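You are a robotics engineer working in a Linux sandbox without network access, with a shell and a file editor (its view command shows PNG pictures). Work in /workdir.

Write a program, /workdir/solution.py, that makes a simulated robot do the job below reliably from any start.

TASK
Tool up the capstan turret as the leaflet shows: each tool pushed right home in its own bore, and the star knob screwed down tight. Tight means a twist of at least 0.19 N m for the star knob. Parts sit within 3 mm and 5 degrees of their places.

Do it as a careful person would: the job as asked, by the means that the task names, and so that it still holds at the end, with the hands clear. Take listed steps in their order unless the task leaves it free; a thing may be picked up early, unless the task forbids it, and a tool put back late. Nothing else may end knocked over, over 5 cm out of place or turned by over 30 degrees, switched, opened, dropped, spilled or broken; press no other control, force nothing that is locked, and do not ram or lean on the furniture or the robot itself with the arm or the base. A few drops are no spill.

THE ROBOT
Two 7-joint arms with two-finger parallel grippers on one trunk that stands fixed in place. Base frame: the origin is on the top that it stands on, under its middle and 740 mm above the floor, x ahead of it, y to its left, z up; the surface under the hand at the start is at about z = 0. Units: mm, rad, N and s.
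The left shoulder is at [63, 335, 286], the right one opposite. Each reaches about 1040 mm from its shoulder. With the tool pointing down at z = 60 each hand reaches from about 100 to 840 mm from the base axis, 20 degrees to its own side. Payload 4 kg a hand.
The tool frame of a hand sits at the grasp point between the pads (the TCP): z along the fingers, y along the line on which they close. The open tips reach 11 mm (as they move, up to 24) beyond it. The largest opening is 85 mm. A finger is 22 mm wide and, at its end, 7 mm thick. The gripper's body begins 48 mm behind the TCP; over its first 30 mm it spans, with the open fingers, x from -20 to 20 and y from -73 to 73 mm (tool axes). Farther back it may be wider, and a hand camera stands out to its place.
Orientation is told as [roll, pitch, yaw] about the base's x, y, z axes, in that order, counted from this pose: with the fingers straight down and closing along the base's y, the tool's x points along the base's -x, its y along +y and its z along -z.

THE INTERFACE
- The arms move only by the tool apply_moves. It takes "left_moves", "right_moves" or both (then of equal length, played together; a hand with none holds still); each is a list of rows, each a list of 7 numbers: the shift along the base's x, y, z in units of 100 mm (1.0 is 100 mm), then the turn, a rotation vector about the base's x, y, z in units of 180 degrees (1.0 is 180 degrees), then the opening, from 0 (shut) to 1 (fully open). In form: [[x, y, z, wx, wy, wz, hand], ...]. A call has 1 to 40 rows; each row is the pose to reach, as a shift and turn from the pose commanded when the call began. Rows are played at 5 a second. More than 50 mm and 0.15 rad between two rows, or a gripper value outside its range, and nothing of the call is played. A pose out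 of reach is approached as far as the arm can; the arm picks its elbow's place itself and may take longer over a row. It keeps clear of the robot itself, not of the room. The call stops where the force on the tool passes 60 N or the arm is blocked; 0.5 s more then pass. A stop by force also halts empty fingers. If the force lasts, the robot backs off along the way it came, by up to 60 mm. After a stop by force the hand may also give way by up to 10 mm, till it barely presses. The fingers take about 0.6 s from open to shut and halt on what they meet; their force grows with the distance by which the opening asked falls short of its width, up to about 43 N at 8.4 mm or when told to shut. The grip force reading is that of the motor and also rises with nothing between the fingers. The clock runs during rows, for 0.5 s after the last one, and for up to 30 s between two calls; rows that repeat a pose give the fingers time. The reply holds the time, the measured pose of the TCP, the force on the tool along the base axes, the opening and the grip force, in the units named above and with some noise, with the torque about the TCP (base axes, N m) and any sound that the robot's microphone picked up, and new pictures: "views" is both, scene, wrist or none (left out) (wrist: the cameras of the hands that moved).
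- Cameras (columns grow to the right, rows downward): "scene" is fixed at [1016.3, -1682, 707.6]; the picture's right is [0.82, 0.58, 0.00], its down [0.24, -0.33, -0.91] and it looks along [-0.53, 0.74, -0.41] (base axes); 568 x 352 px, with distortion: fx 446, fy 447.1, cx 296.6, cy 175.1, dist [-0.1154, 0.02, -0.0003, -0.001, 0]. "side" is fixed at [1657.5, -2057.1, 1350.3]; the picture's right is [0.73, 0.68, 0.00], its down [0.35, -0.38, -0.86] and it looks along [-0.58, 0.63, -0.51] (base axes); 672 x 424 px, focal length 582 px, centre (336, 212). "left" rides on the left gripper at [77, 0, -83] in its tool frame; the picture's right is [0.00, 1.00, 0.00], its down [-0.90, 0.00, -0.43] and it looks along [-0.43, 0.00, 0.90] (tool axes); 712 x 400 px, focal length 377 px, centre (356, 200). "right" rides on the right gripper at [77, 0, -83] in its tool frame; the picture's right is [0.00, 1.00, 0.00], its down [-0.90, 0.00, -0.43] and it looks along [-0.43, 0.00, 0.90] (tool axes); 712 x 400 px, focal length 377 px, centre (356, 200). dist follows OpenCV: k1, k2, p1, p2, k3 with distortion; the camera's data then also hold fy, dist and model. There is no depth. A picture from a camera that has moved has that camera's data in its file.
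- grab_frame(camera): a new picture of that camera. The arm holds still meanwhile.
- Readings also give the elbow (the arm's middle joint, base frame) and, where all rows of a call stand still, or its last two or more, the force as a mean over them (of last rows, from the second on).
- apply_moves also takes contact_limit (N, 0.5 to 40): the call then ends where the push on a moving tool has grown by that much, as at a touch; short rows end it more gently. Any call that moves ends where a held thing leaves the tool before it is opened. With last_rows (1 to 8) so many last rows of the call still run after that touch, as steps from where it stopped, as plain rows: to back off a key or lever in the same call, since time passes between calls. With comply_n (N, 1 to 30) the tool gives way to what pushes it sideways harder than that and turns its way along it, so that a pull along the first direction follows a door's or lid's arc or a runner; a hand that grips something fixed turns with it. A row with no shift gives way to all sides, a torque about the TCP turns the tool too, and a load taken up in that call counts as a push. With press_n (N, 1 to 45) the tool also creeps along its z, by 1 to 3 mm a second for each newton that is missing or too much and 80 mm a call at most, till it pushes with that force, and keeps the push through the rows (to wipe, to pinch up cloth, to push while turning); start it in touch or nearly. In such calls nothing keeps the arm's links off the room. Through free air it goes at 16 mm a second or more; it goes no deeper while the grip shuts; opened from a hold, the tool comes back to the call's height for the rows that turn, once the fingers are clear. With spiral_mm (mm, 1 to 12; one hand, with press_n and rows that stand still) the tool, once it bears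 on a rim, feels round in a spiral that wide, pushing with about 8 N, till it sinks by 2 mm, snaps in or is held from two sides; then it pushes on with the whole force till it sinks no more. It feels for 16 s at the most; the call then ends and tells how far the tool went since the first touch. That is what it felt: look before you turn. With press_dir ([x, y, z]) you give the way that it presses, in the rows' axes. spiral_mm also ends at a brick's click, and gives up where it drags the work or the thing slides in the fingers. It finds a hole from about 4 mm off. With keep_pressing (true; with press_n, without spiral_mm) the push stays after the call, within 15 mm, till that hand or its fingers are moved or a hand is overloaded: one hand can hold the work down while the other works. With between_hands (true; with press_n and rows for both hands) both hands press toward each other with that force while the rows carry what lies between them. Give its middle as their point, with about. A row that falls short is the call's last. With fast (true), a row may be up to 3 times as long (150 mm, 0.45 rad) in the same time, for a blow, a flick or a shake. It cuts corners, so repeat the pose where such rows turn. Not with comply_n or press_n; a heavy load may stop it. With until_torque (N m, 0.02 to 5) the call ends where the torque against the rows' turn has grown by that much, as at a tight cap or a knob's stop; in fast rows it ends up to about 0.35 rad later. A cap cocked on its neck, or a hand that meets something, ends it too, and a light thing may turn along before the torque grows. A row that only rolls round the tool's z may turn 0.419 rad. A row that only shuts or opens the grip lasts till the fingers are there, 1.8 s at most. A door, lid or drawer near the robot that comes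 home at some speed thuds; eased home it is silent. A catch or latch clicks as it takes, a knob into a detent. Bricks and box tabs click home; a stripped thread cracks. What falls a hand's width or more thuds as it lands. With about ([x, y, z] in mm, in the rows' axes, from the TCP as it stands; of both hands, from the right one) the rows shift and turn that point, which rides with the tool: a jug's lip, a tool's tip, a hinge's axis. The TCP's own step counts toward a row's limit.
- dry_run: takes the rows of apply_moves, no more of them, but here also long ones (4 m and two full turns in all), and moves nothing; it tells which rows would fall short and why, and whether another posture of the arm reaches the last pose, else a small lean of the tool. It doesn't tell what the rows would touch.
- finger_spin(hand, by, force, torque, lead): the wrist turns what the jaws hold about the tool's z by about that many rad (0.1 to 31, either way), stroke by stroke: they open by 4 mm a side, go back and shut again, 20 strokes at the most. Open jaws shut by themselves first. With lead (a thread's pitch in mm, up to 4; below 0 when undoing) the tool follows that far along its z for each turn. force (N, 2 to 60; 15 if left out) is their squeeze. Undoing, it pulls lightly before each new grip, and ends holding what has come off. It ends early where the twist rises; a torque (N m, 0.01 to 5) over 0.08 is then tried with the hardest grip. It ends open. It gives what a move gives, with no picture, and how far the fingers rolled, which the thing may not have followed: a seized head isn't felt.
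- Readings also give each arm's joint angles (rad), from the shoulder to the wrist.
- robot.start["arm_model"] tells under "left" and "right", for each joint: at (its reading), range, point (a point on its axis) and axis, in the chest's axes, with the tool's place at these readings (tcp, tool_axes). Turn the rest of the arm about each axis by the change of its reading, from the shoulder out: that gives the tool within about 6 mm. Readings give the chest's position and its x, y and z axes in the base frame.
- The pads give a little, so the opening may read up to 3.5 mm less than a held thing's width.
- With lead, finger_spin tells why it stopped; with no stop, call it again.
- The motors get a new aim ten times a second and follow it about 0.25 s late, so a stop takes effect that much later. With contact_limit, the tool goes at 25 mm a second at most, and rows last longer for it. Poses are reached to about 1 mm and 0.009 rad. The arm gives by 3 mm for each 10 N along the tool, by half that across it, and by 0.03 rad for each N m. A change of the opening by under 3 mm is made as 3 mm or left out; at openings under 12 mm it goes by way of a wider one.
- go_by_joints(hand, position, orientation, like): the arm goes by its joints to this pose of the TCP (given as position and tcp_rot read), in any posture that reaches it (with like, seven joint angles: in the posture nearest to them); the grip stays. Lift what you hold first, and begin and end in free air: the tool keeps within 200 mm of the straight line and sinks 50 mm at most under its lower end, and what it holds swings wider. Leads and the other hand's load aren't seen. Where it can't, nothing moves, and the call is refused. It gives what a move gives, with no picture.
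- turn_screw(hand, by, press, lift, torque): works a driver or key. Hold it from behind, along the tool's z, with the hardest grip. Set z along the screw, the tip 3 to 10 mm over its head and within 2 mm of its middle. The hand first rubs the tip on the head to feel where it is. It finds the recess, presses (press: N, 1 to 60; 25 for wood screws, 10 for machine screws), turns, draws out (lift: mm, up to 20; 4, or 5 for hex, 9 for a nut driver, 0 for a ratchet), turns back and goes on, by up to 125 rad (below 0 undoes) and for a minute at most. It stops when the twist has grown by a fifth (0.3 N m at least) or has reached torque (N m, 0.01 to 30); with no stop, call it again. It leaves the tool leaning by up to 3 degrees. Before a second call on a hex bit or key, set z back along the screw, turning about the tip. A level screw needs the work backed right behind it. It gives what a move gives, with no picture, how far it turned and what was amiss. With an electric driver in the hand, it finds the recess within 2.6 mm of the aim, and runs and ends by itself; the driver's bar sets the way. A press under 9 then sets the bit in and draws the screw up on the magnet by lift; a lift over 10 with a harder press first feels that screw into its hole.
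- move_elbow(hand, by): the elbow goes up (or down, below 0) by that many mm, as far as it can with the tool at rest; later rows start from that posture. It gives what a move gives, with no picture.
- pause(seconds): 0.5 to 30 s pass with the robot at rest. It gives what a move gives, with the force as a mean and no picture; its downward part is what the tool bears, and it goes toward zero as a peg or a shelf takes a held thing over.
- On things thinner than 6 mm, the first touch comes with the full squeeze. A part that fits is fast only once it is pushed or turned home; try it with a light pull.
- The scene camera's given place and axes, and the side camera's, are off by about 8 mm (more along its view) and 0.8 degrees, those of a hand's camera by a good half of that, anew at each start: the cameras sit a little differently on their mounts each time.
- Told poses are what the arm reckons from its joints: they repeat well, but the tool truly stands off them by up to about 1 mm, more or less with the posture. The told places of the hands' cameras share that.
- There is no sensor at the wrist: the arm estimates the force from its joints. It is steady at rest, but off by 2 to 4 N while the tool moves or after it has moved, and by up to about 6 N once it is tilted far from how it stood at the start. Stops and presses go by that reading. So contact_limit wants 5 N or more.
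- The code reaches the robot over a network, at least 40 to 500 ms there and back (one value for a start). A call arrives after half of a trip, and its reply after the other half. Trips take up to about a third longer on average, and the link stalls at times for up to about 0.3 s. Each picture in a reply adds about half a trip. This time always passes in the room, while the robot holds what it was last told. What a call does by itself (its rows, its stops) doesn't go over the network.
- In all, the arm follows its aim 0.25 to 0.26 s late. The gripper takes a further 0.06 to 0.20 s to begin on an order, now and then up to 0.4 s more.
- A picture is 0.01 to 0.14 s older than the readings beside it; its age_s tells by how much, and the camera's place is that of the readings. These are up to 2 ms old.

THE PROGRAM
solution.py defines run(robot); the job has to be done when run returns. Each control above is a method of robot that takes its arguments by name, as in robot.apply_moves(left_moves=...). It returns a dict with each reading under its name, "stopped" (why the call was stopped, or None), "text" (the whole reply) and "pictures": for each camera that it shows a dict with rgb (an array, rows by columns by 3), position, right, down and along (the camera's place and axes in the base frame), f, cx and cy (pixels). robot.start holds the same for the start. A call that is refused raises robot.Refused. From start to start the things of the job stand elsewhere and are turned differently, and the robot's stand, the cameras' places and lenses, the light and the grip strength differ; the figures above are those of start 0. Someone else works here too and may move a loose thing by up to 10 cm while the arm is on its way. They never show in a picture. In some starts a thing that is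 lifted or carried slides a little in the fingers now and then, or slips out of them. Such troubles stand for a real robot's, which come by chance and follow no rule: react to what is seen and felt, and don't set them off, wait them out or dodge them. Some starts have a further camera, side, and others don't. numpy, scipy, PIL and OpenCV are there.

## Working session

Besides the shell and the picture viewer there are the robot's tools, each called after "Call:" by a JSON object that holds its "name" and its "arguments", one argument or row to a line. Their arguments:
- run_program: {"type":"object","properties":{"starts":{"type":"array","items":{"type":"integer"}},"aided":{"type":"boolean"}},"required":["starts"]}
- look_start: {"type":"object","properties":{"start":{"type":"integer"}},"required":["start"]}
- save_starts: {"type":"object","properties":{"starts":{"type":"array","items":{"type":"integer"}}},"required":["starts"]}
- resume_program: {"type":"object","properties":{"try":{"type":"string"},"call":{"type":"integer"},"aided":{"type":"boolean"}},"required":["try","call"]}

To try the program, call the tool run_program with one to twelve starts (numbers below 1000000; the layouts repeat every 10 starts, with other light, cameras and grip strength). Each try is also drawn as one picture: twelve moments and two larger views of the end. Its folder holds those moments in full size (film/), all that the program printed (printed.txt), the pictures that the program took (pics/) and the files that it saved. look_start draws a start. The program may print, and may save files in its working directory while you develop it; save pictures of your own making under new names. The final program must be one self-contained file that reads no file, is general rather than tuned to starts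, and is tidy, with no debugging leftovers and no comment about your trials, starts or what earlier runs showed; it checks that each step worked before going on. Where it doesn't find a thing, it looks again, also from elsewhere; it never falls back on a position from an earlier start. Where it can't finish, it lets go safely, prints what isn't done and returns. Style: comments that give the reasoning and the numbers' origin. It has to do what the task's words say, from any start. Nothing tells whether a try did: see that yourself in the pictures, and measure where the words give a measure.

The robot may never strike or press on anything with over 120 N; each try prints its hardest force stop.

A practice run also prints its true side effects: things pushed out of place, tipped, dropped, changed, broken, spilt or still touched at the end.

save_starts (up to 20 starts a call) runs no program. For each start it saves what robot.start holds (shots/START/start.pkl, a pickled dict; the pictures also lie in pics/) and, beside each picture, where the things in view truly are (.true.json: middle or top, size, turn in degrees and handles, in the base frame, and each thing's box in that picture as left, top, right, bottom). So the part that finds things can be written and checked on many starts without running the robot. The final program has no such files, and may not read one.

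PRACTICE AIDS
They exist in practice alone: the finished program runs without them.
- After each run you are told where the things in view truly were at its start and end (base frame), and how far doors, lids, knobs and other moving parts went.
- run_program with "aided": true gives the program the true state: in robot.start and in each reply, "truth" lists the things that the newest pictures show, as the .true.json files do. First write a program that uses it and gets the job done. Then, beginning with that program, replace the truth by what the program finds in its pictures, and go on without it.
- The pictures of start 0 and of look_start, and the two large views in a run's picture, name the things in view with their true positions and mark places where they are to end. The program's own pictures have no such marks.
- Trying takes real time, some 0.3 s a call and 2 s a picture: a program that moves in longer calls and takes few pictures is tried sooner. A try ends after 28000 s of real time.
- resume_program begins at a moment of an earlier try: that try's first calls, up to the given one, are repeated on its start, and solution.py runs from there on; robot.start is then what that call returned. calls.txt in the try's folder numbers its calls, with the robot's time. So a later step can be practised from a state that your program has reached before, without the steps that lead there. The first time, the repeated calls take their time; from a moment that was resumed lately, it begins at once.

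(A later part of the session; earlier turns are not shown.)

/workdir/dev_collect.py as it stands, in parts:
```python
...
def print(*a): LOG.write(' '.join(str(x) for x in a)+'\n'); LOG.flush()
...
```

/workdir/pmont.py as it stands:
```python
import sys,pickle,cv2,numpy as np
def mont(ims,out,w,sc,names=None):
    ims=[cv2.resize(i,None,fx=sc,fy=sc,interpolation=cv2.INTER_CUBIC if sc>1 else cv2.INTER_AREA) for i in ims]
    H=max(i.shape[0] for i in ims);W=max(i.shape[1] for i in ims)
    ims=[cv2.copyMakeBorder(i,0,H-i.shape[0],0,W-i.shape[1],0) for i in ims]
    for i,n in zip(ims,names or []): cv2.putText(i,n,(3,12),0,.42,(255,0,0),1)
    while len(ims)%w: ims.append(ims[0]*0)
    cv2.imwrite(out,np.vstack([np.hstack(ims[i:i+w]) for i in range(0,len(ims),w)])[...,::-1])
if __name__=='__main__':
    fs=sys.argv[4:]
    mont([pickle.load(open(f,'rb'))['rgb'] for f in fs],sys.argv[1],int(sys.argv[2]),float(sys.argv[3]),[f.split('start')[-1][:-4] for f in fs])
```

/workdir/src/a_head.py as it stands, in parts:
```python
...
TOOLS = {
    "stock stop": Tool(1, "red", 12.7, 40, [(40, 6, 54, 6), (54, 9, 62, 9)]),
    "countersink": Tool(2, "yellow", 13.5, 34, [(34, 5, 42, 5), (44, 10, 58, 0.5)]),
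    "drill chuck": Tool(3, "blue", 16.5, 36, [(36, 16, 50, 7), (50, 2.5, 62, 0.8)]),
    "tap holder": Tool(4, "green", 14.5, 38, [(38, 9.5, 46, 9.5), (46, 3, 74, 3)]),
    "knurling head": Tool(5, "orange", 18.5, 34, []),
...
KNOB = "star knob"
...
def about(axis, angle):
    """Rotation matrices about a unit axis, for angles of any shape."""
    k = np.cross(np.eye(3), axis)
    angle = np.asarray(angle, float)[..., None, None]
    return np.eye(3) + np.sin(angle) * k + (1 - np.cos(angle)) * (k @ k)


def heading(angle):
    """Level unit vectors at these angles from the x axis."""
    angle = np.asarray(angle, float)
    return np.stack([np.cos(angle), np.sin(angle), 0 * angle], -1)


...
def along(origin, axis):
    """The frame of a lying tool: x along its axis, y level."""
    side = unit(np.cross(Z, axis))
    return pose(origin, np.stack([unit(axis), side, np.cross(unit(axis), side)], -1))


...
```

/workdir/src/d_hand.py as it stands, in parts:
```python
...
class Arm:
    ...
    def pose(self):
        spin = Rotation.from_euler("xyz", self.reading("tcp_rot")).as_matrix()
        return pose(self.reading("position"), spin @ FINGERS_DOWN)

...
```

Call:
{"name": "run_program", "arguments": {
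  "starts": [10,11,12,13,14,15,16,17,18,19],
  "aided": true
}}

```text
start 10: the program ran to its end; ended at 209 s after 81 calls; force stops 0; side effects: none; picture: runs/009_start10/film.png
truly, at the start (base frame, mm): capstan turret middle [222.0, -639.0, 49.0], turned 81.0 degrees; stock stop middle [416.0, -785.0, 13.0], turned -76.0 degrees; countersink middle [346.0, -641.0, 14.0], turned -60.0 degrees; drill chuck middle [58.0, -878.0, 17.0], turned -89.0 degrees; tap holder middle [207.0, -268.0, 27.0], turned -15.0 degrees; knurling head middle [103.0, -1087.0, 19.0], turned -82.0 degrees; die holder middle [389.0, -444.0, 33.0], turned 93.0 degrees; star knob middle [392.0, -335.0, 25.0], turned 120.0 degrees; turret parts board middle [281.0, -369.0, 8.0], turned 85.0 degrees; brown postal box left front ear middle [358.0, 70.0, 2.0], turned to 0.0 degrees (shut 90.0, open 0.0); brown postal box left side middle [267.0, 69.0, 2.0], turned to 0.0 degrees (shut 90.0, open 0.0); brown postal box inner wall middle [402.0, 170.0, 2.0], turned to 0.0 degrees (shut 90.0, open 0.0); brown postal box wall top middle [380.0, 170.0, 2.0], turned to 0.0 degrees (shut 90.0, open 0.0); brown postal box front wall middle [357.0, 170.0, 2.0], turned to -0.0 degrees (shut 90.0, open 0.0); brown postal box middle [267.0, 170.0, 2.0], turned 90.0 degrees; brown postal box left back ear middle [177.0, 70.0, 2.0], turned to 0.0 degrees (shut 90.0, open 0.0)
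truly, at the end (base frame, mm): capstan turret middle [222.0, -639.0, 49.0], turned 81.0 degrees; stock stop middle [416.0, -785.0, 13.0], turned -76.0 degrees; countersink middle [346.0, -641.0, 14.0], turned -60.0 degrees; drill chuck middle [58.0, -878.0, 17.0], turned -89.0 degrees; tap holder middle [207.0, -268.0, 27.0], turned -15.0 degrees; knurling head middle [103.0, -1087.0, 19.0], turned -82.0 degrees; die holder middle [389.0, -444.0, 33.0], turned 93.0 degrees; star knob middle [304.0, -333.0, 25.0], turned 114.0 degrees; turret parts board middle [281.0, -369.0, 8.0], turned 85.0 degrees; vee block middle [360.0, 390.0, 13.0], turned 96.0 degrees; setting block middle [260.0, 400.0, 10.0], turned 85.0 degrees; brown postal box right front ear middle [358.0, 270.0, 2.0], turned to 0.0 degrees (shut 90.0, open 0.0); brown postal box right side middle [267.0, 271.0, 2.0], turned to 0.0 degrees (shut 90.0, open 0.0); brown postal box inner wall middle [402.0, 170.0, 2.0], turned to 0.0 degrees (shut 90.0, open 0.0); slip gauge case middle [160.0, 395.0, 11.0], turned 93.0 degrees; brown postal box wall top middle [380.0, 170.0, 2.0], turned to 0.0 degrees (shut 90.0, open 0.0)
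truly, parts that move: brown postal box left front ear turns from 90 (shut) to 0 (open) degrees: 0 at the start, 0 to 0 on the way, 0 at the end; brown postal box left side turns from 90 (shut) to 0 (open) degrees: 0 at the start, 0 to 0 on the way, 0 at the end; brown postal box inner wall turns from 90 (shut) to 0 (open) degrees: 0 at the start, 0 to 0 on the way, 0 at the end; brown postal box wall top turns from 90 (shut) to 0 (open) degrees: 0 at the start, 0 to 0 on the way, 0 at the end; brown postal box front wall turns from 90 (shut) to 0 (open) degrees: -0 at the start, -0 to -0 on the way, -0 at the end; brown postal box left back ear turns from 90 (shut) to 0 (open) degrees: 0 at the start, 0 to 0 on the way, 0 at the end; brown postal box right front ear turns from 90 (shut) to 0 (open) degrees: 0 at the start, 0 to 0 on the way, 0 at the end; brown postal box right side turns from 90 (shut) to 0 (open) degrees: 0 at the start, 0 to 0 on the way, 0 at the end

start 11: the program ran to its end; ended at 178 s after 70 calls; force stops 0; side effects: none; picture: runs/009_start11/film.png
truly, at the start (base frame, mm): capstan turret middle [221.0, -685.0, 49.0], turned 97.0 degrees; stock stop middle [155.0, -1068.0, 25.0], turned -137.0 degrees; countersink middle [179.0, -362.0, 26.0], turned 23.0 degrees; drill chuck middle [384.0, -746.0, 17.0], turned -60.0 degrees; tap holder middle [430.0, -307.0, 15.0], turned 131.0 degrees; knurling head middle [363.0, -1003.0, 31.0], turned -134.0 degrees; die holder middle [414.0, -484.0, 33.0], turned 29.0 degrees; star knob middle [320.0, -392.0, 25.0], turned 31.0 degrees; turret leaflet middle [-69.0, -700.0, 133.0], turned 103.0 degrees; brown postal box left front ear middle [358.0, 70.0, 2.0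], turned to 0.0 degrees (shut 90.0, open 0.0); brown postal box left side middle [267.0, 69.0, 2.0], turned to 0.0 degrees (shut 90.0, open 0.0); brown postal box inner wall middle [402.0, 170.0, 2.0], turned to 0.0 degrees (shut 90.0, open 0.0)
truly, at the end (base frame, mm): capstan turret middle [221.0, -685.0, 49.0], turned 97.0 degrees; stock stop middle [155.0, -1068.0, 25.0], turned -137.0 degrees; countersink middle [179.0, -362.0, 26.0], turned 23.0 degrees; drill chuck middle [384.0, -746.0, 17.0], turned -60.0 degrees; tap holder middle [430.0, -307.0, 15.0], turned 131.0 degrees; knurling head middle [363.0, -1003.0, 31.0], turned -134.0 degrees; die holder middle [414.0, -484.0, 33.0], turned 29.0 degrees; star knob middle [320.0, -392.0, 25.0], turned 31.0 degrees; turret parts board middle [279.0, -396.0, 8.0], turned 97.0 degrees; vee block middle [360.0, 390.0, 13.0], turned 96.0 degrees; setting block middle [260.0, 400.0, 10.0], turned 85.0 degrees; brown postal box right front ear middle [358.0, 270.0, 2.0], turned to 0.0 degrees (shut 90.0, open 0.0); brown postal box right side middle [267.0, 271.0, 2.0], turned to 0.0 degrees (shut 90.0, open 0.0); brown postal box inner wall middle [402.0, 170.0, 2.0], turned to 0.0 degrees (shut 90.0, open 0.0); slip gauge case middle [160.0, 395.0, 11.0], turned 93.0 degrees; brown postal box wall top middle [380.0, 170.0, 2.0], turned to 0.0 degrees (shut 90.0, open 0.0)
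truly, parts that move: brown postal box left front ear turns from 90 (shut) to 0 (open) degrees: 0 at the start, 0 to 0 on the way, 0 at the end; brown postal box left side turns from 90 (shut) to 0 (open) degrees: 0 at the start, 0 to 0 on the way, 0 at the end; brown postal box inner wall turns from 90 (shut) to 0 (open) degrees: 0 at the start, 0 to 0 on the way, 0 at the end; brown postal box wall top turns from 90 (shut) to 0 (open) degrees: 0 at the start, 0 to 0 on the way, 0 at the end; brown postal box front wall turns from 90 (shut) to 0 (open) degrees: -0 at the start, -0 to -0 on the way, -0 at the end; brown postal box right front ear turns from 90 (shut) to 0 (open) degrees: 0 at the start, 0 to 0 on the way, 0 at the end; brown postal box right side turns from 90 (shut) to 0 (open) degrees: 0 at the start, 0 to 0 on the way, 0 at the end; brown postal box left back ear turns from 90 (shut) to 0 (open) degrees: 0 at the start, 0 to 0 on the way, 0 at the end

start 12: the program ran to its end; ended at 189 s after 71 calls; force stops 0; side effects: none; picture: runs/009_start12/film.png
truly, at the start (base frame, mm): capstan turret middle [221.0, -658.0, 49.0], turned 97.0 degrees; stock stop middle [157.0, -1085.0, 17.0], turned -104.0 degrees; countersink middle [359.0, -631.0, 14.0], turned 152.0 degrees; drill chuck middle [306.0, -897.0, 29.0], turned 39.0 degrees; tap holder middle [283.0, -429.0, 27.0], turned -11.0 degrees; knurling head middle [387.0, -1016.0, 31.0], turned -36.0 degrees; die holder middle [344.0, -221.0, 21.0], turned 166.0 degrees; star knob middle [427.0, -378.0, 14.0], turned 172.0 degrees; turret leaflet middle [-81.0, -661.0, 133.0], turned 85.0 degrees; turret parts board middle [258.0, -985.0, 8.0], turned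 70.0 degrees; brown postal box left front ear middle [358.0, 70.0, 2.0], turned to 0.0 degrees (shut 90.0, open 0.0); brown postal box left side middle [267.0, 69.0, 2.0], turned to 0.0 degrees (shut 90.0, open 0.0); brown postal box inner wall middle [402.0, 170.0, 2.0], turned to 0.0 degrees (shut 90.0, open 0.0)
truly, at the end (base frame, mm): capstan turret middle [221.0, -658.0, 49.0], turned 97.0 degrees; stock stop middle [157.0, -1085.0, 17.0], turned -104.0 degrees; countersink middle [359.0, -631.0, 14.0], turned 152.0 degrees; drill chuck middle [306.0, -897.0, 29.0], turned 39.0 degrees; tap holder middle [283.0, -429.0, 27.0], turned -11.0 degrees; knurling head middle [387.0, -1016.0, 31.0], turned -36.0 degrees; die holder middle [344.0, -221.0, 21.0], turned 166.0 degrees; star knob middle [427.0, -378.0, 14.0], turned 172.0 degrees; turret parts board middle [273.0, -364.0, 8.0], turned 83.0 degrees; vee block middle [360.0, 390.0, 13.0], turned 96.0 degrees; setting block middle [260.0, 400.0, 10.0], turned 85.0 degrees; brown postal box right front ear middle [358.0, 270.0, 2.0], turned to 0.0 degrees (shut 90.0, open 0.0); brown postal box right side middle [267.0, 271.0, 2.0], turned to 0.0 degrees (shut 90.0, open 0.0); brown postal box left front ear middle [358.0, 70.0, 2.0], turned to 0.0 degrees (shut 90.0, open 0.0); brown postal box inner wall middle [402.0, 170.0, 2.0], turned to 0.0 degrees (shut 90.0, open 0.0); slip gauge case middle [160.0, 395.0, 11.0], turned 93.0 degrees
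truly, parts that move: brown postal box left front ear turns from 90 (shut) to 0 (open) degrees: 0 at the start, 0 to 0 on the way, 0 at the end; brown postal box left side turns from 90 (shut) to 0 (open) degrees: 0 at the start, 0 to 0 on the way, 0 at the end; brown postal box inner wall turns from 90 (shut) to 0 (open) degrees: 0 at the start, 0 to 0 on the way, 0 at the end; brown postal box wall top turns from 90 (shut) to 0 (open) degrees: 0 at the start, 0 to 0 on the way, 0 at the end; brown postal box front wall turns from 90 (shut) to 0 (open) degrees: -0 at the start, -0 to -0 on the way, -0 at the end; brown postal box right front ear turns from 90 (shut) to 0 (open) degrees: 0 at the start, 0 to 0 on the way, 0 at the end; brown postal box right side turns from 90 (shut) to 0 (open) degrees: 0 at the start, 0 to 0 on the way, 0 at the end; brown postal box left back ear turns from 90 (shut) to 0 (open) degrees: 0 at the start, 0 to 0 on the way, 0 at the end

start 13: the program ran to its end; ended at 183 s after 80 calls; force stops 0; side effects: none; picture: runs/009_start13/film.png
truly, at the start (base frame, mm): capstan turret middle [200.0, -330.0, 49.0], turned 91.0 degrees; stock stop middle [286.0, -570.0, 25.0], turned -17.0 degrees; countersink middle [314.0, 126.0, 16.0], turned 62.0 degrees; drill chuck middle [277.0, -696.0, 29.0], turned -52.0 degrees; tap holder middle [45.0, 141.0, 15.0], turned -122.0 degrees; knurling head middle [323.0, -297.0, 19.0], turned -128.0 degrees; die holder middle [386.0, -23.0, 33.0], turned -157.0 degrees; star knob middle [297.0, 4.0, 25.0], turned 26.0 degrees; turret parts board middle [217.0, -637.0, 8.0], turned 87.0 degrees; turret parts board middle [237.0, -8.0, 8.0], turned 93.0 degrees
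truly, at the end (base frame, mm): capstan turret middle [200.0, -330.0, 49.0], turned 91.0 degrees; stock stop middle [286.0, -570.0, 25.0], turned -17.0 degrees; countersink middle [314.0, 126.0, 16.0], turned 62.0 degrees; drill chuck middle [277.0, -696.0, 29.0], turned -52.0 degrees; tap holder middle [45.0, 141.0, 15.0], turned -122.0 degrees; knurling head middle [323.0, -297.0, 19.0], turned -128.0 degrees; die holder middle [386.0, -23.0, 33.0], turned -157.0 degrees; star knob middle [297.0, 4.0, 25.0], turned 26.0 degrees; turret parts board middle [237.0, -8.0, 8.0], turned 93.0 degrees; brown postal box inner wall middle [352.0, 520.0, 2.0], turned to 0.0 degrees (shut 90.0, open 0.0); brown postal box wall top middle [330.0, 520.0, 2.0], turned to 0.0 degrees (shut 90.0, open 0.0); brown postal box left front ear middle [308.0, 420.0, 2.0], turned to 0.0 degrees (shut 90.0, open 0.0); brown postal box front wall middle [307.0, 520.0, 2.0], turned to -0.0 degrees (shut 90.0, open 0.0); brown postal box left side middle [217.0, 419.0, 2.0], turned to 0.0 degrees (shut 90.0, open 0.0); brown postal box middle [217.0, 520.0, 2.0], turned 90.0 degrees; brown postal box right side middle [217.0, 621.0, 2.0], turned to 0.0 degrees (shut 90.0, open 0.0)
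truly, parts that move: brown postal box left front ear turns from 90 (shut) to 0 (open) degrees: 0 at the start, 0 to 0 on the way, 0 at the end; brown postal box inner wall turns from 90 (shut) to 0 (open) degrees: 0 at the start, 0 to 0 on the way, 0 at the end; brown postal box wall top turns from 90 (shut) to 0 (open) degrees: 0 at the start, 0 to 0 on the way, 0 at the end; brown postal box front wall turns from 90 (shut) to 0 (open) degrees: -0 at the start, -0 to -0 on the way, -0 at the end; brown postal box left side turns from 90 (shut) to 0 (open) degrees: 0 at the start, 0 to 0 on the way, 0 at the end; brown postal box right side turns from 90 (shut) to 0 (open) degrees: 0 at the start, 0 to 0 on the way, 0 at the end; brown postal box right front ear turns from 90 (shut) to 0 (open) degrees: 0 at the start, 0 to 0 on the way, 0 at the end; brown postal box lid turns from 90 (shut) to 0 (open) degrees: 0 at the start, 0 to 0 on the way, 0 at the end

start 14: the program ran to its end; ended at 186 s after 79 calls; force stops 0; side effects: none; picture: runs/009_start14/film.png
truly, at the start (base frame, mm): capstan turret middle [246.0, -636.0, 49.0], turned 86.0 degrees; stock stop middle [114.0, -765.0, 13.0], turned 121.0 degrees; countersink middle [365.0, -664.0, 14.0], turned -77.0 degrees; drill chuck middle [432.0, -842.0, 17.0], turned -95.0 degrees; tap holder middle [120.0, -587.0, 15.0], turned 46.0 degrees; knurling head middle [411.0, -750.0, 19.0], turned -6.0 degrees; die holder middle [236.0, -438.0, 33.0], turned -121.0 degrees; star knob middle [386.0, -297.0, 25.0], turned 97.0 degrees; turret leaflet middle [-72.0, -632.0, 133.0], turned 83.0 degrees; brown postal box left front ear middle [358.0, 70.0, 2.0], turned to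 0.0 degrees (shut 90.0, open 0.0); brown postal box inner wall middle [402.0, 170.0, 2.0], turned to 0.0 degrees (shut 90.0, open 0.0); brown postal box wall top middle [380.0, 170.0, 2.0], turned to 0.0 degrees (shut 90.0, open 0.0); brown postal box front wall middle [357.0, 170.0, 2.0], turned to -0.0 degrees (shut 90.0, open 0.0); brown postal box left side middle [267.0, 69.0, 2.0], turned to 0.0 degrees (shut 90.0, open 0.0); brown postal box middle [267.0, 170.0, 2.0], turned 90.0 degrees
truly, at the end (base frame, mm): capstan turret middle [246.0, -636.0, 49.0], turned 86.0 degrees; stock stop middle [114.0, -765.0, 13.0], turned 121.0 degrees; countersink middle [365.0, -664.0, 14.0], turned -77.0 degrees; drill chuck middle [432.0, -842.0, 17.0], turned -95.0 degrees; tap holder middle [120.0, -587.0, 15.0], turned 46.0 degrees; knurling head middle [411.0, -750.0, 19.0], turned -6.0 degrees; die holder middle [236.0, -438.0, 33.0], turned -121.0 degrees; star knob middle [386.0, -297.0, 25.0], turned 97.0 degrees; turret parts board middle [277.0, -378.0, 8.0], turned 87.0 degrees; vee block middle [360.0, 390.0, 13.0], turned 96.0 degrees; setting block middle [260.0, 400.0, 10.0], turned 85.0 degrees; brown postal box right front ear middle [358.0, 270.0, 2.0], turned to 0.0 degrees (shut 90.0, open 0.0); brown postal box right side middle [267.0, 271.0, 2.0], turned to 0.0 degrees (shut 90.0, open 0.0); brown postal box left front ear middle [358.0, 70.0, 2.0], turned to 0.0 degrees (shut 90.0, open 0.0); brown postal box left side middle [267.0, 69.0, 2.0], turned to 0.0 degrees (shut 90.0, open 0.0); brown postal box inner wall middle [402.0, 170.0, 2.0], turned to 0.0 degrees (shut 90.0, open 0.0)
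truly, parts that move: brown postal box left front ear turns from 90 (shut) to 0 (open) degrees: 0 at the start, 0 to 0 on the way, 0 at the end; brown postal box inner wall turns from 90 (shut) to 0 (open) degrees: 0 at the start, 0 to 0 on the way, 0 at the end; brown postal box wall top turns from 90 (shut) to 0 (open) degrees: 0 at the start, 0 to 0 on the way, 0 at the end; brown postal box front wall turns from 90 (shut) to 0 (open) degrees: -0 at the start, -0 to -0 on the way, -0 at the end; brown postal box left side turns from 90 (shut) to 0 (open) degrees: 0 at the start, 0 to 0 on the way, 0 at the end; brown postal box right front ear turns from 90 (shut) to 0 (open) degrees: 0 at the start, 0 to 0 on the way, 0 at the end; brown postal box right side turns from 90 (shut) to 0 (open) degrees: 0 at the start, 0 to 0 on the way, 0 at the end; brown postal box left back ear turns from 90 (shut) to 0 (open) degrees: 0 at the start, 0 to 0 on the way, 0 at the end

start 15: the program ran to its end; ended at 196 s after 75 calls; force stops 0; side effects: none; picture: runs/009_start15/film.png
truly, at the start (base frame, mm): capstan turret middle [243.0, -639.0, 49.0], turned 94.0 degrees; stock stop middle [316.0, -953.0, 25.0], turned -176.0 degrees; countersink middle [459.0, -347.0, 14.0], turned 122.0 degrees; drill chuck middle [384.0, -852.0, 29.0], turned -105.0 degrees; tap holder middle [141.0, -236.0, 15.0], turned -118.0 degrees; knurling head middle [395.0, -664.0, 19.0], turned -151.0 degrees; die holder middle [123.0, -566.0, 21.0], turned -39.0 degrees; star knob middle [271.0, -275.0, 25.0], turned 47.0 degrees; turret leaflet middle [-47.0, -686.0, 133.0], turned 91.0 degrees; brown postal box left front ear middle [358.0, 70.0, 2.0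], turned to 0.0 degrees (shut 90.0, open 0.0); brown postal box left side middle [267.0, 69.0, 2.0], turned to 0.0 degrees (shut 90.0, open 0.0); brown postal box inner wall middle [402.0, 170.0, 2.0], turned to 0.0 degrees (shut 90.0, open 0.0); brown postal box wall top middle [380.0, 170.0, 2.0], turned to 0.0 degrees (shut 90.0, open 0.0); brown postal box front wall middle [358.0, 170.0, 2.0], turned to -0.0 degrees (shut 90.0, open 0.0); brown postal box middle [267.0, 170.0, 2.0], turned 90.0 degrees; brown postal box left back ear middle [177.0, 70.0, 2.0], turned to 0.0 degrees (shut 90.0, open 0.0)
truly, at the end (base frame, mm): capstan turret middle [243.0, -639.0, 49.0], turned 94.0 degrees; stock stop middle [316.0, -953.0, 25.0], turned -176.0 degrees; countersink middle [459.0, -347.0, 14.0], turned 122.0 degrees; drill chuck middle [384.0, -852.0, 29.0], turned -105.0 degrees; tap holder middle [141.0, -236.0, 15.0], turned -118.0 degrees; knurling head middle [395.0, -664.0, 19.0], turned -151.0 degrees; die holder middle [123.0, -566.0, 21.0], turned -39.0 degrees; star knob middle [271.0, -275.0, 25.0], turned 47.0 degrees; turret parts board middle [291.0, -359.0, 8.0], turned 95.0 degrees; vee block middle [360.0, 390.0, 13.0], turned 96.0 degrees; setting block middle [260.0, 400.0, 10.0], turned 85.0 degrees; brown postal box right front ear middle [358.0, 270.0, 2.0], turned to 0.0 degrees (shut 90.0, open 0.0); brown postal box left side middle [267.0, 69.0, 2.0], turned to 0.0 degrees (shut 90.0, open 0.0); brown postal box left front ear middle [358.0, 70.0, 2.0], turned to 0.0 degrees (shut 90.0, open 0.0); brown postal box left back ear middle [177.0, 70.0, 2.0], turned to 0.0 degrees (shut 90.0, open 0.0); brown postal box right side middle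 [267.0, 271.0, 2.0], turned to 0.0 degrees (shut 90.0, open 0.0)
truly, parts that move: brown postal box left front ear turns from 90 (shut) to 0 (open) degrees: 0 at the start, 0 to 0 on the way, 0 at the end; brown postal box left side turns from 90 (shut) to 0 (open) degrees: 0 at the start, 0 to 0 on the way, 0 at the end; brown postal box inner wall turns from 90 (shut) to 0 (open) degrees: 0 at the start, 0 to 0 on the way, 0 at the end; brown postal box wall top turns from 90 (shut) to 0 (open) degrees: 0 at the start, 0 to 0 on the way, 0 at the end; brown postal box front wall turns from 90 (shut) to 0 (open) degrees: -0 at the start, -0 to -0 on the way, -0 at the end; brown postal box left back ear turns from 90 (shut) to 0 (open) degrees: 0 at the start, 0 to 0 on the way, 0 at the end; brown postal box right front ear turns from 90 (shut) to 0 (open) degrees: 0 at the start, 0 to 0 on the way, 0 at the end; brown postal box right side turns from 90 (shut) to 0 (open) degrees: 0 at the start, 0 to 0 on the way, 0 at the end

start 16: the program ran to its end; ended at 209 s after 73 calls; force stops 0; side effects: none; picture: runs/009_start16/film.png
truly, at the start (base frame, mm): capstan turret middle [221.0, -654.0, 49.0], turned 85.0 degrees; stock stop middle [387.0, -906.0, 25.0], turned 35.0 degrees; countersink middle [182.0, -429.0, 26.0], turned -172.0 degrees; drill chuck middle [350.0, -761.0, 17.0], turned -83.0 degrees; tap holder middle [206.0, -309.0, 27.0], turned 77.0 degrees; knurling head middle [127.0, -917.0, 31.0], turned -34.0 degrees; die holder middle [355.0, -524.0, 21.0], turned 173.0 degrees; star knob middle [396.0, -398.0, 25.0], turned 55.0 degrees; turret leaflet middle [-90.0, -685.0, 133.0], turned 94.0 degrees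; brown postal box left front ear middle [358.0, 70.0, 2.0], turned to 0.0 degrees (shut 90.0, open 0.0); brown postal box inner wall middle [402.0, 170.0, 2.0], turned to 0.0 degrees (shut 90.0, open 0.0); brown postal box wall top middle [380.0, 170.0, 2.0], turned to 0.0 degrees (shut 90.0, open 0.0); brown postal box front wall middle [358.0, 170.0, 2.0], turned to -0.0 degrees (shut 90.0, open 0.0); brown postal box left side middle [267.0, 69.0, 2.0], turned to 0.0 degrees (shut 90.0, open 0.0)
truly, at the end (base frame, mm): capstan turret middle [221.0, -654.0, 49.0], turned 85.0 degrees; stock stop middle [387.0, -906.0, 25.0], turned 35.0 degrees; countersink middle [182.0, -429.0, 26.0], turned -172.0 degrees; drill chuck middle [350.0, -761.0, 17.0], turned -83.0 degrees; tap holder middle [206.0, -309.0, 27.0], turned 77.0 degrees; knurling head middle [127.0, -917.0, 31.0], turned -34.0 degrees; die holder middle [355.0, -524.0, 21.0], turned 173.0 degrees; star knob middle [396.0, -398.0, 25.0], turned 55.0 degrees; turret parts board middle [300.0, -362.0, 8.0], turned 84.0 degrees; vee block middle [360.0, 390.0, 13.0], turned 96.0 degrees; setting block middle [260.0, 400.0, 10.0], turned 85.0 degrees; brown postal box right front ear middle [358.0, 270.0, 2.0], turned to 0.0 degrees (shut 90.0, open 0.0); brown postal box right side middle [267.0, 271.0, 2.0], turned to 0.0 degrees (shut 90.0, open 0.0); brown postal box inner wall middle [402.0, 170.0, 2.0], turned to 0.0 degrees (shut 90.0, open 0.0); slip gauge case middle [160.0, 395.0, 11.0], turned 93.0 degrees; brown postal box wall top middle [380.0, 170.0, 2.0], turned to 0.0 degrees (shut 90.0, open 0.0)
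truly, parts that move: brown postal box left front ear turns from 90 (shut) to 0 (open) degrees: 0 at the start, 0 to 0 on the way, 0 at the end; brown postal box inner wall turns from 90 (shut) to 0 (open) degrees: 0 at the start, 0 to 0 on the way, 0 at the end; brown postal box wall top turns from 90 (shut) to 0 (open) degrees: 0 at the start, 0 to 0 on the way, 0 at the end; brown postal box front wall turns from 90 (shut) to 0 (open) degrees: -0 at the start, -0 to -0 on the way, -0 at the end; brown postal box left side turns from 90 (shut) to 0 (open) degrees: 0 at the start, 0 to 0 on the way, 0 at the end; brown postal box right front ear turns from 90 (shut) to 0 (open) degrees: 0 at the start, 0 to 0 on the way, 0 at the end; brown postal box right side turns from 90 (shut) to 0 (open) degrees: 0 at the start, 0 to 0 on the way, 0 at the end; brown postal box left back ear turns from 90 (shut) to 0 (open) degrees: 0 at the start, 0 to 0 on the way, 0 at the end

start 17: the program ran to its end; ended at 203 s after 77 calls; force stops 0; side effects: none; picture: runs/009_start17/film.png
truly, at the start (base frame, mm): capstan turret middle [225.0, -695.0, 49.0], turned 99.0 degrees; stock stop middle [229.0, -954.0, 25.0], turned -64.0 degrees; countersink middle [237.0, -461.0, 26.0], turned -40.0 degrees; drill chuck middle [334.0, -792.0, 17.0], turned 97.0 degrees; tap holder middle [316.0, -253.0, 16.0], turned 108.0 degrees; knurling head middle [440.0, -880.0, 19.0], turned -56.0 degrees; die holder middle [185.0, -235.0, 21.0], turned 151.0 degrees; star knob middle [445.0, -363.0, 18.0], turned -114.0 degrees; turret leaflet middle [-103.0, -677.0, 133.0], turned 82.0 degrees; brown postal box left front ear middle [358.0, 70.0, 2.0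], turned to 0.0 degrees (shut 90.0, open 0.0); brown postal box left side middle [267.0, 69.0, 2.0], turned to 0.0 degrees (shut 90.0, open 0.0); brown postal box left back ear middle [177.0, 70.0, 2.0], turned to 0.0 degrees (shut 90.0, open 0.0); brown postal box wall top middle [380.0, 170.0, 2.0], turned to 0.0 degrees (shut 90.0, open 0.0); brown postal box front wall middle [358.0, 170.0, 2.0], turned to -0.0 degrees (shut 90.0, open 0.0); brown postal box inner wall middle [402.0, 170.0, 2.0], turned to 0.0 degrees (shut 90.0, open 0.0); brown postal box middle [267.0, 170.0, 2.0], turned 90.0 degrees
truly, at the end (base frame, mm): capstan turret middle [225.0, -695.0, 49.0], turned 99.0 degrees; stock stop middle [229.0, -954.0, 25.0], turned -64.0 degrees; countersink middle [237.0, -461.0, 26.0], turned -40.0 degrees; drill chuck middle [334.0, -792.0, 17.0], turned 97.0 degrees; tap holder middle [316.0, -253.0, 16.0], turned 108.0 degrees; knurling head middle [440.0, -880.0, 19.0], turned -56.0 degrees; die holder middle [185.0, -235.0, 21.0], turned 151.0 degrees; star knob middle [445.0, -363.0, 18.0], turned -114.0 degrees; turret parts board middle [291.0, -401.0, 8.0], turned 96.0 degrees; vee block middle [360.0, 390.0, 13.0], turned 96.0 degrees; setting block middle [260.0, 400.0, 10.0], turned 85.0 degrees; brown postal box right front ear middle [358.0, 270.0, 2.0], turned to 0.0 degrees (shut 90.0, open 0.0); brown postal box right side middle [267.0, 271.0, 2.0], turned to 0.0 degrees (shut 90.0, open 0.0); slip gauge case middle [160.0, 395.0, 11.0], turned 93.0 degrees; brown postal box inner wall middle [402.0, 170.0, 2.0], turned to 0.0 degrees (shut 90.0, open 0.0); brown postal box wall top middle [380.0, 170.0, 2.0], turned to 0.0 degrees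 (shut 90.0, open 0.0)
truly, parts that move: brown postal box left front ear turns from 90 (shut) to 0 (open) degrees: 0 at the start, 0 to 0 on the way, 0 at the end; brown postal box left side turns from 90 (shut) to 0 (open) degrees: 0 at the start, 0 to 0 on the way, 0 at the end; brown postal box left back ear turns from 90 (shut) to 0 (open) degrees: 0 at the start, 0 to 0 on the way, 0 at the end; brown postal box wall top turns from 90 (shut) to 0 (open) degrees: 0 at the start, 0 to 0 on the way, 0 at the end; brown postal box front wall turns from 90 (shut) to 0 (open) degrees: -0 at the start, -0 to -0 on the way, -0 at the end; brown postal box inner wall turns from 90 (shut) to 0 (open) degrees: 0 at the start, 0 to 0 on the way, 0 at the end; brown postal box right front ear turns from 90 (shut) to 0 (open) degrees: 0 at the start, 0 to 0 on the way, 0 at the end; brown postal box right side turns from 90 (shut) to 0 (open) degrees: 0 at the start, 0 to 0 on the way, 0 at the end

start 18: the program ran to its end; ended at 196 s after 76 calls; force stops 0; side effects: none; picture: runs/009_start18/film.png
truly, at the start (base frame, mm): capstan turret middle [200.0, -276.0, 49.0], turned 89.0 degrees; stock stop middle [344.0, -442.0, 13.0], turned 172.0 degrees; countersink middle [132.0, -36.0, 26.0], turned -59.0 degrees; drill chuck middle [148.0, -728.0, 29.0], turned 118.0 degrees; tap holder middle [332.0, -100.0, 27.0], turned -143.0 degrees; knurling head middle [245.0, -510.0, 20.0], turned 103.0 degrees; die holder middle [69.0, -138.0, 21.0], turned -163.0 degrees; star knob middle [368.0, 59.0, 14.0], turned -58.0 degrees; turret parts board middle [214.0, -5.0, 8.0], turned 91.0 degrees; turret parts board middle [237.0, -634.0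, 8.0], turned 102.0 degrees
truly, at the end (base frame, mm): capstan turret middle [200.0, -276.0, 49.0], turned 89.0 degrees; stock stop middle [344.0, -442.0, 13.0], turned 172.0 degrees; countersink middle [132.0, -36.0, 26.0], turned -59.0 degrees; drill chuck middle [148.0, -728.0, 29.0], turned 118.0 degrees; tap holder middle [332.0, -100.0, 27.0], turned -143.0 degrees; knurling head middle [245.0, -510.0, 20.0], turned 103.0 degrees; die holder middle [69.0, -138.0, 21.0], turned -163.0 degrees; star knob middle [368.0, 59.0, 14.0], turned -58.0 degrees; turret parts board middle [214.0, -5.0, 8.0], turned 91.0 degrees; brown postal box inner wall middle [352.0, 520.0, 2.0], turned to 0.0 degrees (shut 90.0, open 0.0); brown postal box wall top middle [330.0, 520.0, 2.0], turned to 0.0 degrees (shut 90.0, open 0.0); brown postal box left front ear middle [308.0, 420.0, 2.0], turned to 0.0 degrees (shut 90.0, open 0.0); brown postal box front wall middle [307.0, 520.0, 2.0], turned to -0.0 degrees (shut 90.0, open 0.0); brown postal box left side middle [217.0, 419.0, 2.0], turned to 0.0 degrees (shut 90.0, open 0.0); brown postal box middle [217.0, 520.0, 2.0], turned 90.0 degrees
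truly, parts that move: brown postal box inner wall turns from 90 (shut) to 0 (open) degrees: 0 at the start, 0 to 0 on the way, 0 at the end; brown postal box wall top turns from 90 (shut) to 0 (open) degrees: 0 at the start, 0 to 0 on the way, 0 at the end; brown postal box left front ear turns from 90 (shut) to 0 (open) degrees: 0 at the start, 0 to 0 on the way, 0 at the end; brown postal box front wall turns from 90 (shut) to 0 (open) degrees: -0 at the start, -0 to -0 on the way, -0 at the end; brown postal box left side turns from 90 (shut) to 0 (open) degrees: 0 at the start, 0 to 0 on the way, 0 at the end; brown postal box right front ear turns from 90 (shut) to 0 (open) degrees: 0 at the start, 0 to 0 on the way, 0 at the end; brown postal box left back ear turns from 90 (shut) to 0 (open) degrees: 0 at the start, 0 to 0 on the way, 0 at the end

start 19: the program ran to its end; ended at 206 s after 80 calls; force stops 0; side effects: none; picture: runs/009_start19/film.png
truly, at the start (base frame, mm): capstan turret middle [211.0, -313.0, 49.0], turned 93.0 degrees; stock stop middle [172.0, -609.0, 25.0], turned -170.0 degrees; countersink middle [168.0, -169.0, 14.0], turned -179.0 degrees; drill chuck middle [374.0, -602.0, 29.0], turned -30.0 degrees; tap holder middle [289.0, -141.0, 27.0], turned 29.0 degrees; knurling head middle [70.0, -449.0, 19.0], turned -156.0 degrees; die holder middle [181.0, -71.0, 33.0], turned -152.0 degrees; star knob middle [374.0, 41.0, 18.0], turned 129.0 degrees; turret parts board middle [224.0, -42.0, 8.0], turned 92.0 degrees; turret parts board middle [246.0, -623.0, 8.0], turned 94.0 degrees
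truly, at the end (base frame, mm): capstan turret middle [211.0, -313.0, 49.0], turned 93.0 degrees; stock stop middle [172.0, -609.0, 25.0], turned -170.0 degrees; countersink middle [168.0, -169.0, 14.0], turned -179.0 degrees; drill chuck middle [374.0, -602.0, 29.0], turned -30.0 degrees; tap holder middle [289.0, -141.0, 27.0], turned 29.0 degrees; knurling head middle [70.0, -449.0, 19.0], turned -156.0 degrees; die holder middle [181.0, -71.0, 33.0], turned -152.0 degrees; star knob middle [374.0, 41.0, 18.0], turned 129.0 degrees; turret parts board middle [224.0, -42.0, 8.0], turned 92.0 degrees; brown postal box inner wall middle [352.0, 520.0, 2.0], turned to 0.0 degrees (shut 90.0, open 0.0); brown postal box wall top middle [330.0, 520.0, 2.0], turned to 0.0 degrees (shut 90.0, open 0.0); brown postal box left front ear middle [308.0, 420.0, 2.0], turned to 0.0 degrees (shut 90.0, open 0.0); brown postal box front wall middle [308.0, 520.0, 2.0], turned to -0.0 degrees (shut 90.0, open 0.0); brown postal box right front ear middle [309.0, 620.0, 2.0], turned to 0.0 degrees (shut 90.0, open 0.0); brown postal box left side middle [217.0, 419.0, 2.0], turned to 0.0 degrees (shut 90.0, open 0.0); brown postal box middle [217.0, 520.0, 2.0], turned 90.0 degrees
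truly, parts that move: brown postal box left front ear turns from 90 (shut) to 0 (open) degrees: 0 at the start, 0 to 0 on the way, 0 at the end; brown postal box inner wall turns from 90 (shut) to 0 (open) degrees: 0 at the start, 0 to 0 on the way, 0 at the end; brown postal box wall top turns from 90 (shut) to 0 (open) degrees: 0 at the start, 0 to 0 on the way, 0 at the end; brown postal box front wall turns from 90 (shut) to 0 (open) degrees: -0 at the start, -0 to -0 on the way, -0 at the end; brown postal box right front ear turns from 90 (shut) to 0 (open) degrees: 0 at the start, 0 to 0 on the way, 0 at the end; brown postal box left side turns from 90 (shut) to 0 (open) degrees: 0 at the start, 0 to 0 on the way, 0 at the end; brown postal box right side turns from 90 (shut) to 0 (open) degrees: 0 at the start, 0 to 0 on the way, 0 at the end
```

```bash
cd /workdir; grep -h -v -e '^travel' -e '^gain' runs/*_start1?/log.txt | cut -c1-260
```

```text
175 0.9949494949494949
{'name': 'turret leaflet', 'centre': [-66.0, -661.0, 133.0], 'size': [420.0, 193.0, 265.0], 'yaw': 94.0, 'tilt': 0, 'foot_top_z': [0.0, 265.0]}
175 0.9949494949494949
{'name': 'turret leaflet', 'centre': [-69.0, -700.0, 133.0], 'size': [420.0, 193.0, 265.0], 'yaw': 103.0, 'tilt': 0, 'foot_top_z': [0.0, 265.0]}
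175 0.9949494949494949
{'name': 'turret leaflet', 'centre': [-81.0, -661.0, 133.0], 'size': [420.0, 193.0, 265.0], 'yaw': 85.0, 'tilt': 0, 'foot_top_z': [0.0, 265.0]}
175 0.9949494949494949
the arm finds no way (it found no way there; nothing moved) [[-0.94, 0.0, 0.34, 11.44], [0.0, 1.0, 0.0, 141.0], [-0.34, 0.0, -0.94, 97.79], [0.0, 0.0, 0.0, 1.0]] [1.89, 0.7, -0.0, 1.64, 0.41, 0.95, 0.99]
the arm finds no way (it found no way there; nothing moved) [[-0.81, -0.5, 0.3, -2.06], [-0.47, 0.87, 0.17, 191.4], [-0.34, 0.0, -0.94, 97.79], [0.0, 0.0, 0.0, 1.0]] [1.89, 0.69, -0.0, 1.65, 0.5, 0.78, 1.43]
175 0.9949494949494949
{'name': 'turret leaflet', 'centre': [-72.0, -632.0, 133.0], 'size': [420.0, 193.0, 265.0], 'yaw': 83.0, 'tilt': 0, 'foot_top_z': [0.0, 265.0]}
175 0.9949494949494949
{'name': 'turret leaflet', 'centre': [-47.0, -686.0, 133.0], 'size': [420.0, 193.0, 265.0], 'yaw': 91.0, 'tilt': 0, 'foot_top_z': [0.0, 265.0]}
175 0.9949494949494949
{'name': 'turret leaflet', 'centre': [-90.0, -685.0, 133.0], 'size': [420.0, 193.0, 265.0], 'yaw': 94.0, 'tilt': 0, 'foot_top_z': [0.0, 265.0]}
175 0.9949494949494949
{'name': 'turret leaflet', 'centre': [-103.0, -677.0, 133.0], 'size': [420.0, 193.0, 265.0], 'yaw': 82.0, 'tilt': 0, 'foot_top_z': [0.0, 265.0]}
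175 0.9949494949494949
175 0.9949494949494949
```

```bash
cd /workdir && python pmont.py tmp/m.png 4 0.56 runs/009_start1?/0[01]_survey.pkl
```

```text
(no output)
```

View /workdir/tmp/m.png

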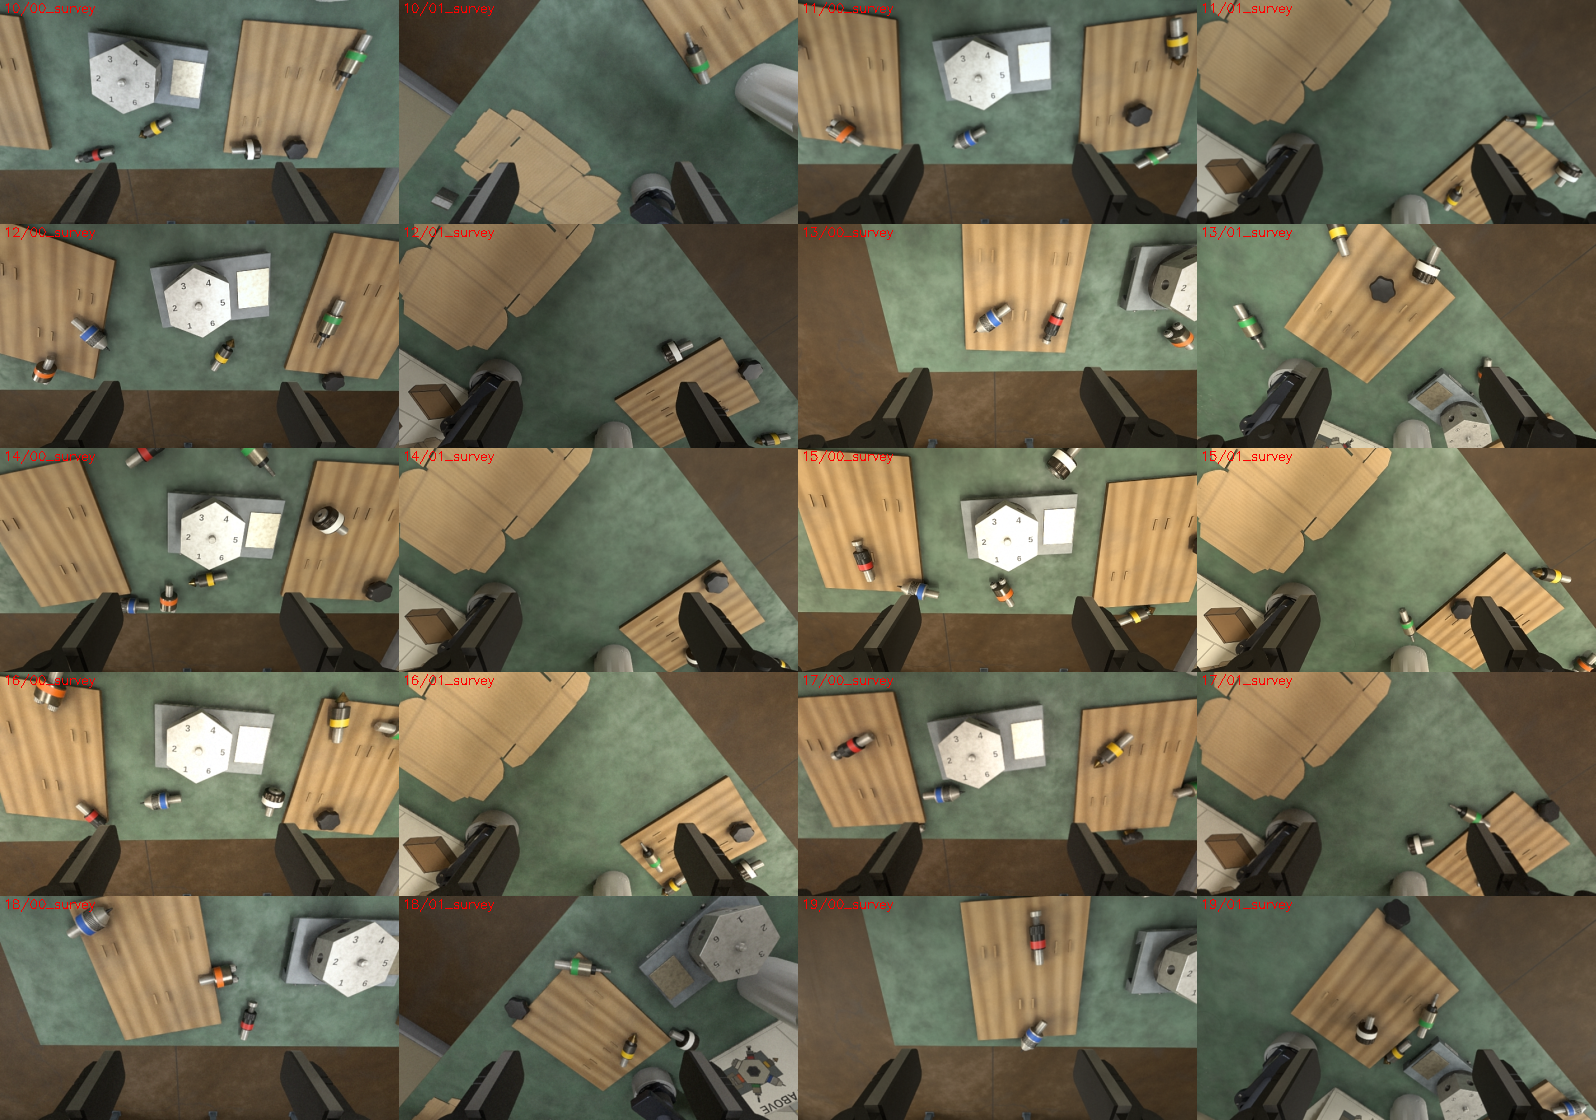

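```bash
cd /workdir && cat > dv.py <<'E'
import glob,pickle,time,sys
exec(''.join(open(f).read() for f in sorted(glob.glob('/workdir/src/[a-z]_*.py'))))
from pmont import mont
np.set_printoptions(suppress=True,precision=2,linewidth=170)
def load(s,tag='',run='009'):
    return [pickle.load(open(f,'rb'))|{'file':f} for f in sorted(glob.glob(f'/workdir/runs/{run}_start{s}/*{tag}*.pkl'))]
def truth_frame(t):
    yaw=np.radians(t['yaw']); c=np.array(t['centre'])
    if t['name'] in TOOLS: return along(c-heading(yaw)*(t['size'][0]/2-28),heading(yaw))
    if t['name']==KNOB: return pose(c-13*Z,about(Z,yaw))
    if t['name']=='capstan turret': return pose(c*[1,1,0]-25*heading(yaw),about(Z,yaw))
    return pose(c*[1,1,0],about(Z,yaw))
E
cat > c1.py <<'E'
exec(open('dv.py').read())
out=[]
for s in (10,12,13,15,16,18):
    ps=load(s); im=np.concatenate([cv2.GaussianBlur(p['rgb'][:250].astype(np.float32),(0,0),1).reshape(-1,3) for p in ps])
    L=np.log(im+12); g=(im[:,1]>1.1*im[:,0])&(im[:,1]>1.05*im[:,2])
    c=np.stack([L[:,0]-L[:,1],L[:,2]-L[:,1]],1); b=np.median(c[g],0); print(s,b,np.median(im[g],0),[np.round(np.median(np.log(p['rgb'][...,0]+12.)[m]-np.log(p['rgb'][...,1]+12.)[m]),2).item() for p in ps[:12] for m in [(p['rgb'][...,1]>1.1*p['rgb'][...,0])&(p['rgb'][...,1]>1.05*p['rgb'][...,2])]])
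    c=c-b; ij=np.clip(((c+[1,1.6])*180).astype(int),0,499); k=ij[:,1]*500+ij[:,0]
    n=np.bincount(k,minlength=250000); col=np.stack([np.bincount(k,im[:,i],250000) for i in range(3)],1)/np.maximum(n,1)[:,None]
    col=col/np.maximum(col.max(1,keepdims=True),1)*np.clip(np.log1p(n)[:,None]/7+.15,0,1)*255
    I=col.reshape(500,500,3).astype(np.uint8).copy()
    for v in np.arange(-1.5,1.6,.5):
        cv2.line(I,(int((v+1)*180),0),(int((v+1)*180),8),(255,255,255)); cv2.putText(I,str(v),(int((v+1)*180)-10,22),0,.4,(255,255,255)); cv2.putText(I,str(v),(0,int((v+1.6)*180)+4),0,.4,(255,255,255))
    out.append(I)
mont(out,'tmp/m.png',3,1)
E
python c1.py
```

```text
10 [-0.17 -0.1 ] [77.79 94.73 84.58] [-0.17, -0.18, -0.17, -0.18, -0.17, -0.18, -0.18, -0.17, -0.18, -0.18, -0.17, -0.17]
12 [-0.14 -0.14] [76.66 90.46 76.7 ] [-0.13, -0.14, -0.15, -0.13, -0.13, -0.15, -0.15, -0.14, -0.14, -0.15, -0.14, -0.13]
13 [-0.13 -0.2 ] [108.9  126.13 101.05] [-0.11, -0.14, -0.13, -0.12, -0.13, -0.13, -0.14, -0.12, -0.13, -0.14, -0.12, -0.13]
15 [-0.11 -0.25] [110.47 124.99  95.  ] [-0.1, -0.11, -0.11, -0.1, -0.1, -0.12, -0.11, -0.1, -0.11, -0.11, -0.1, -0.1]
16 [-0.11 -0.21] [102.37 117.07  92.04] [-0.11, -0.12, -0.12, -0.11, -0.11, -0.13, -0.13, -0.12, -0.12, -0.12, -0.11, -0.11]
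18 [-0.15 -0.13] [78.35 93.52 80.3 ] [-0.14, -0.16, -0.16, -0.15, -0.16, -0.16, -0.16, -0.15, -0.15, -0.16, -0.14, -0.16]
```

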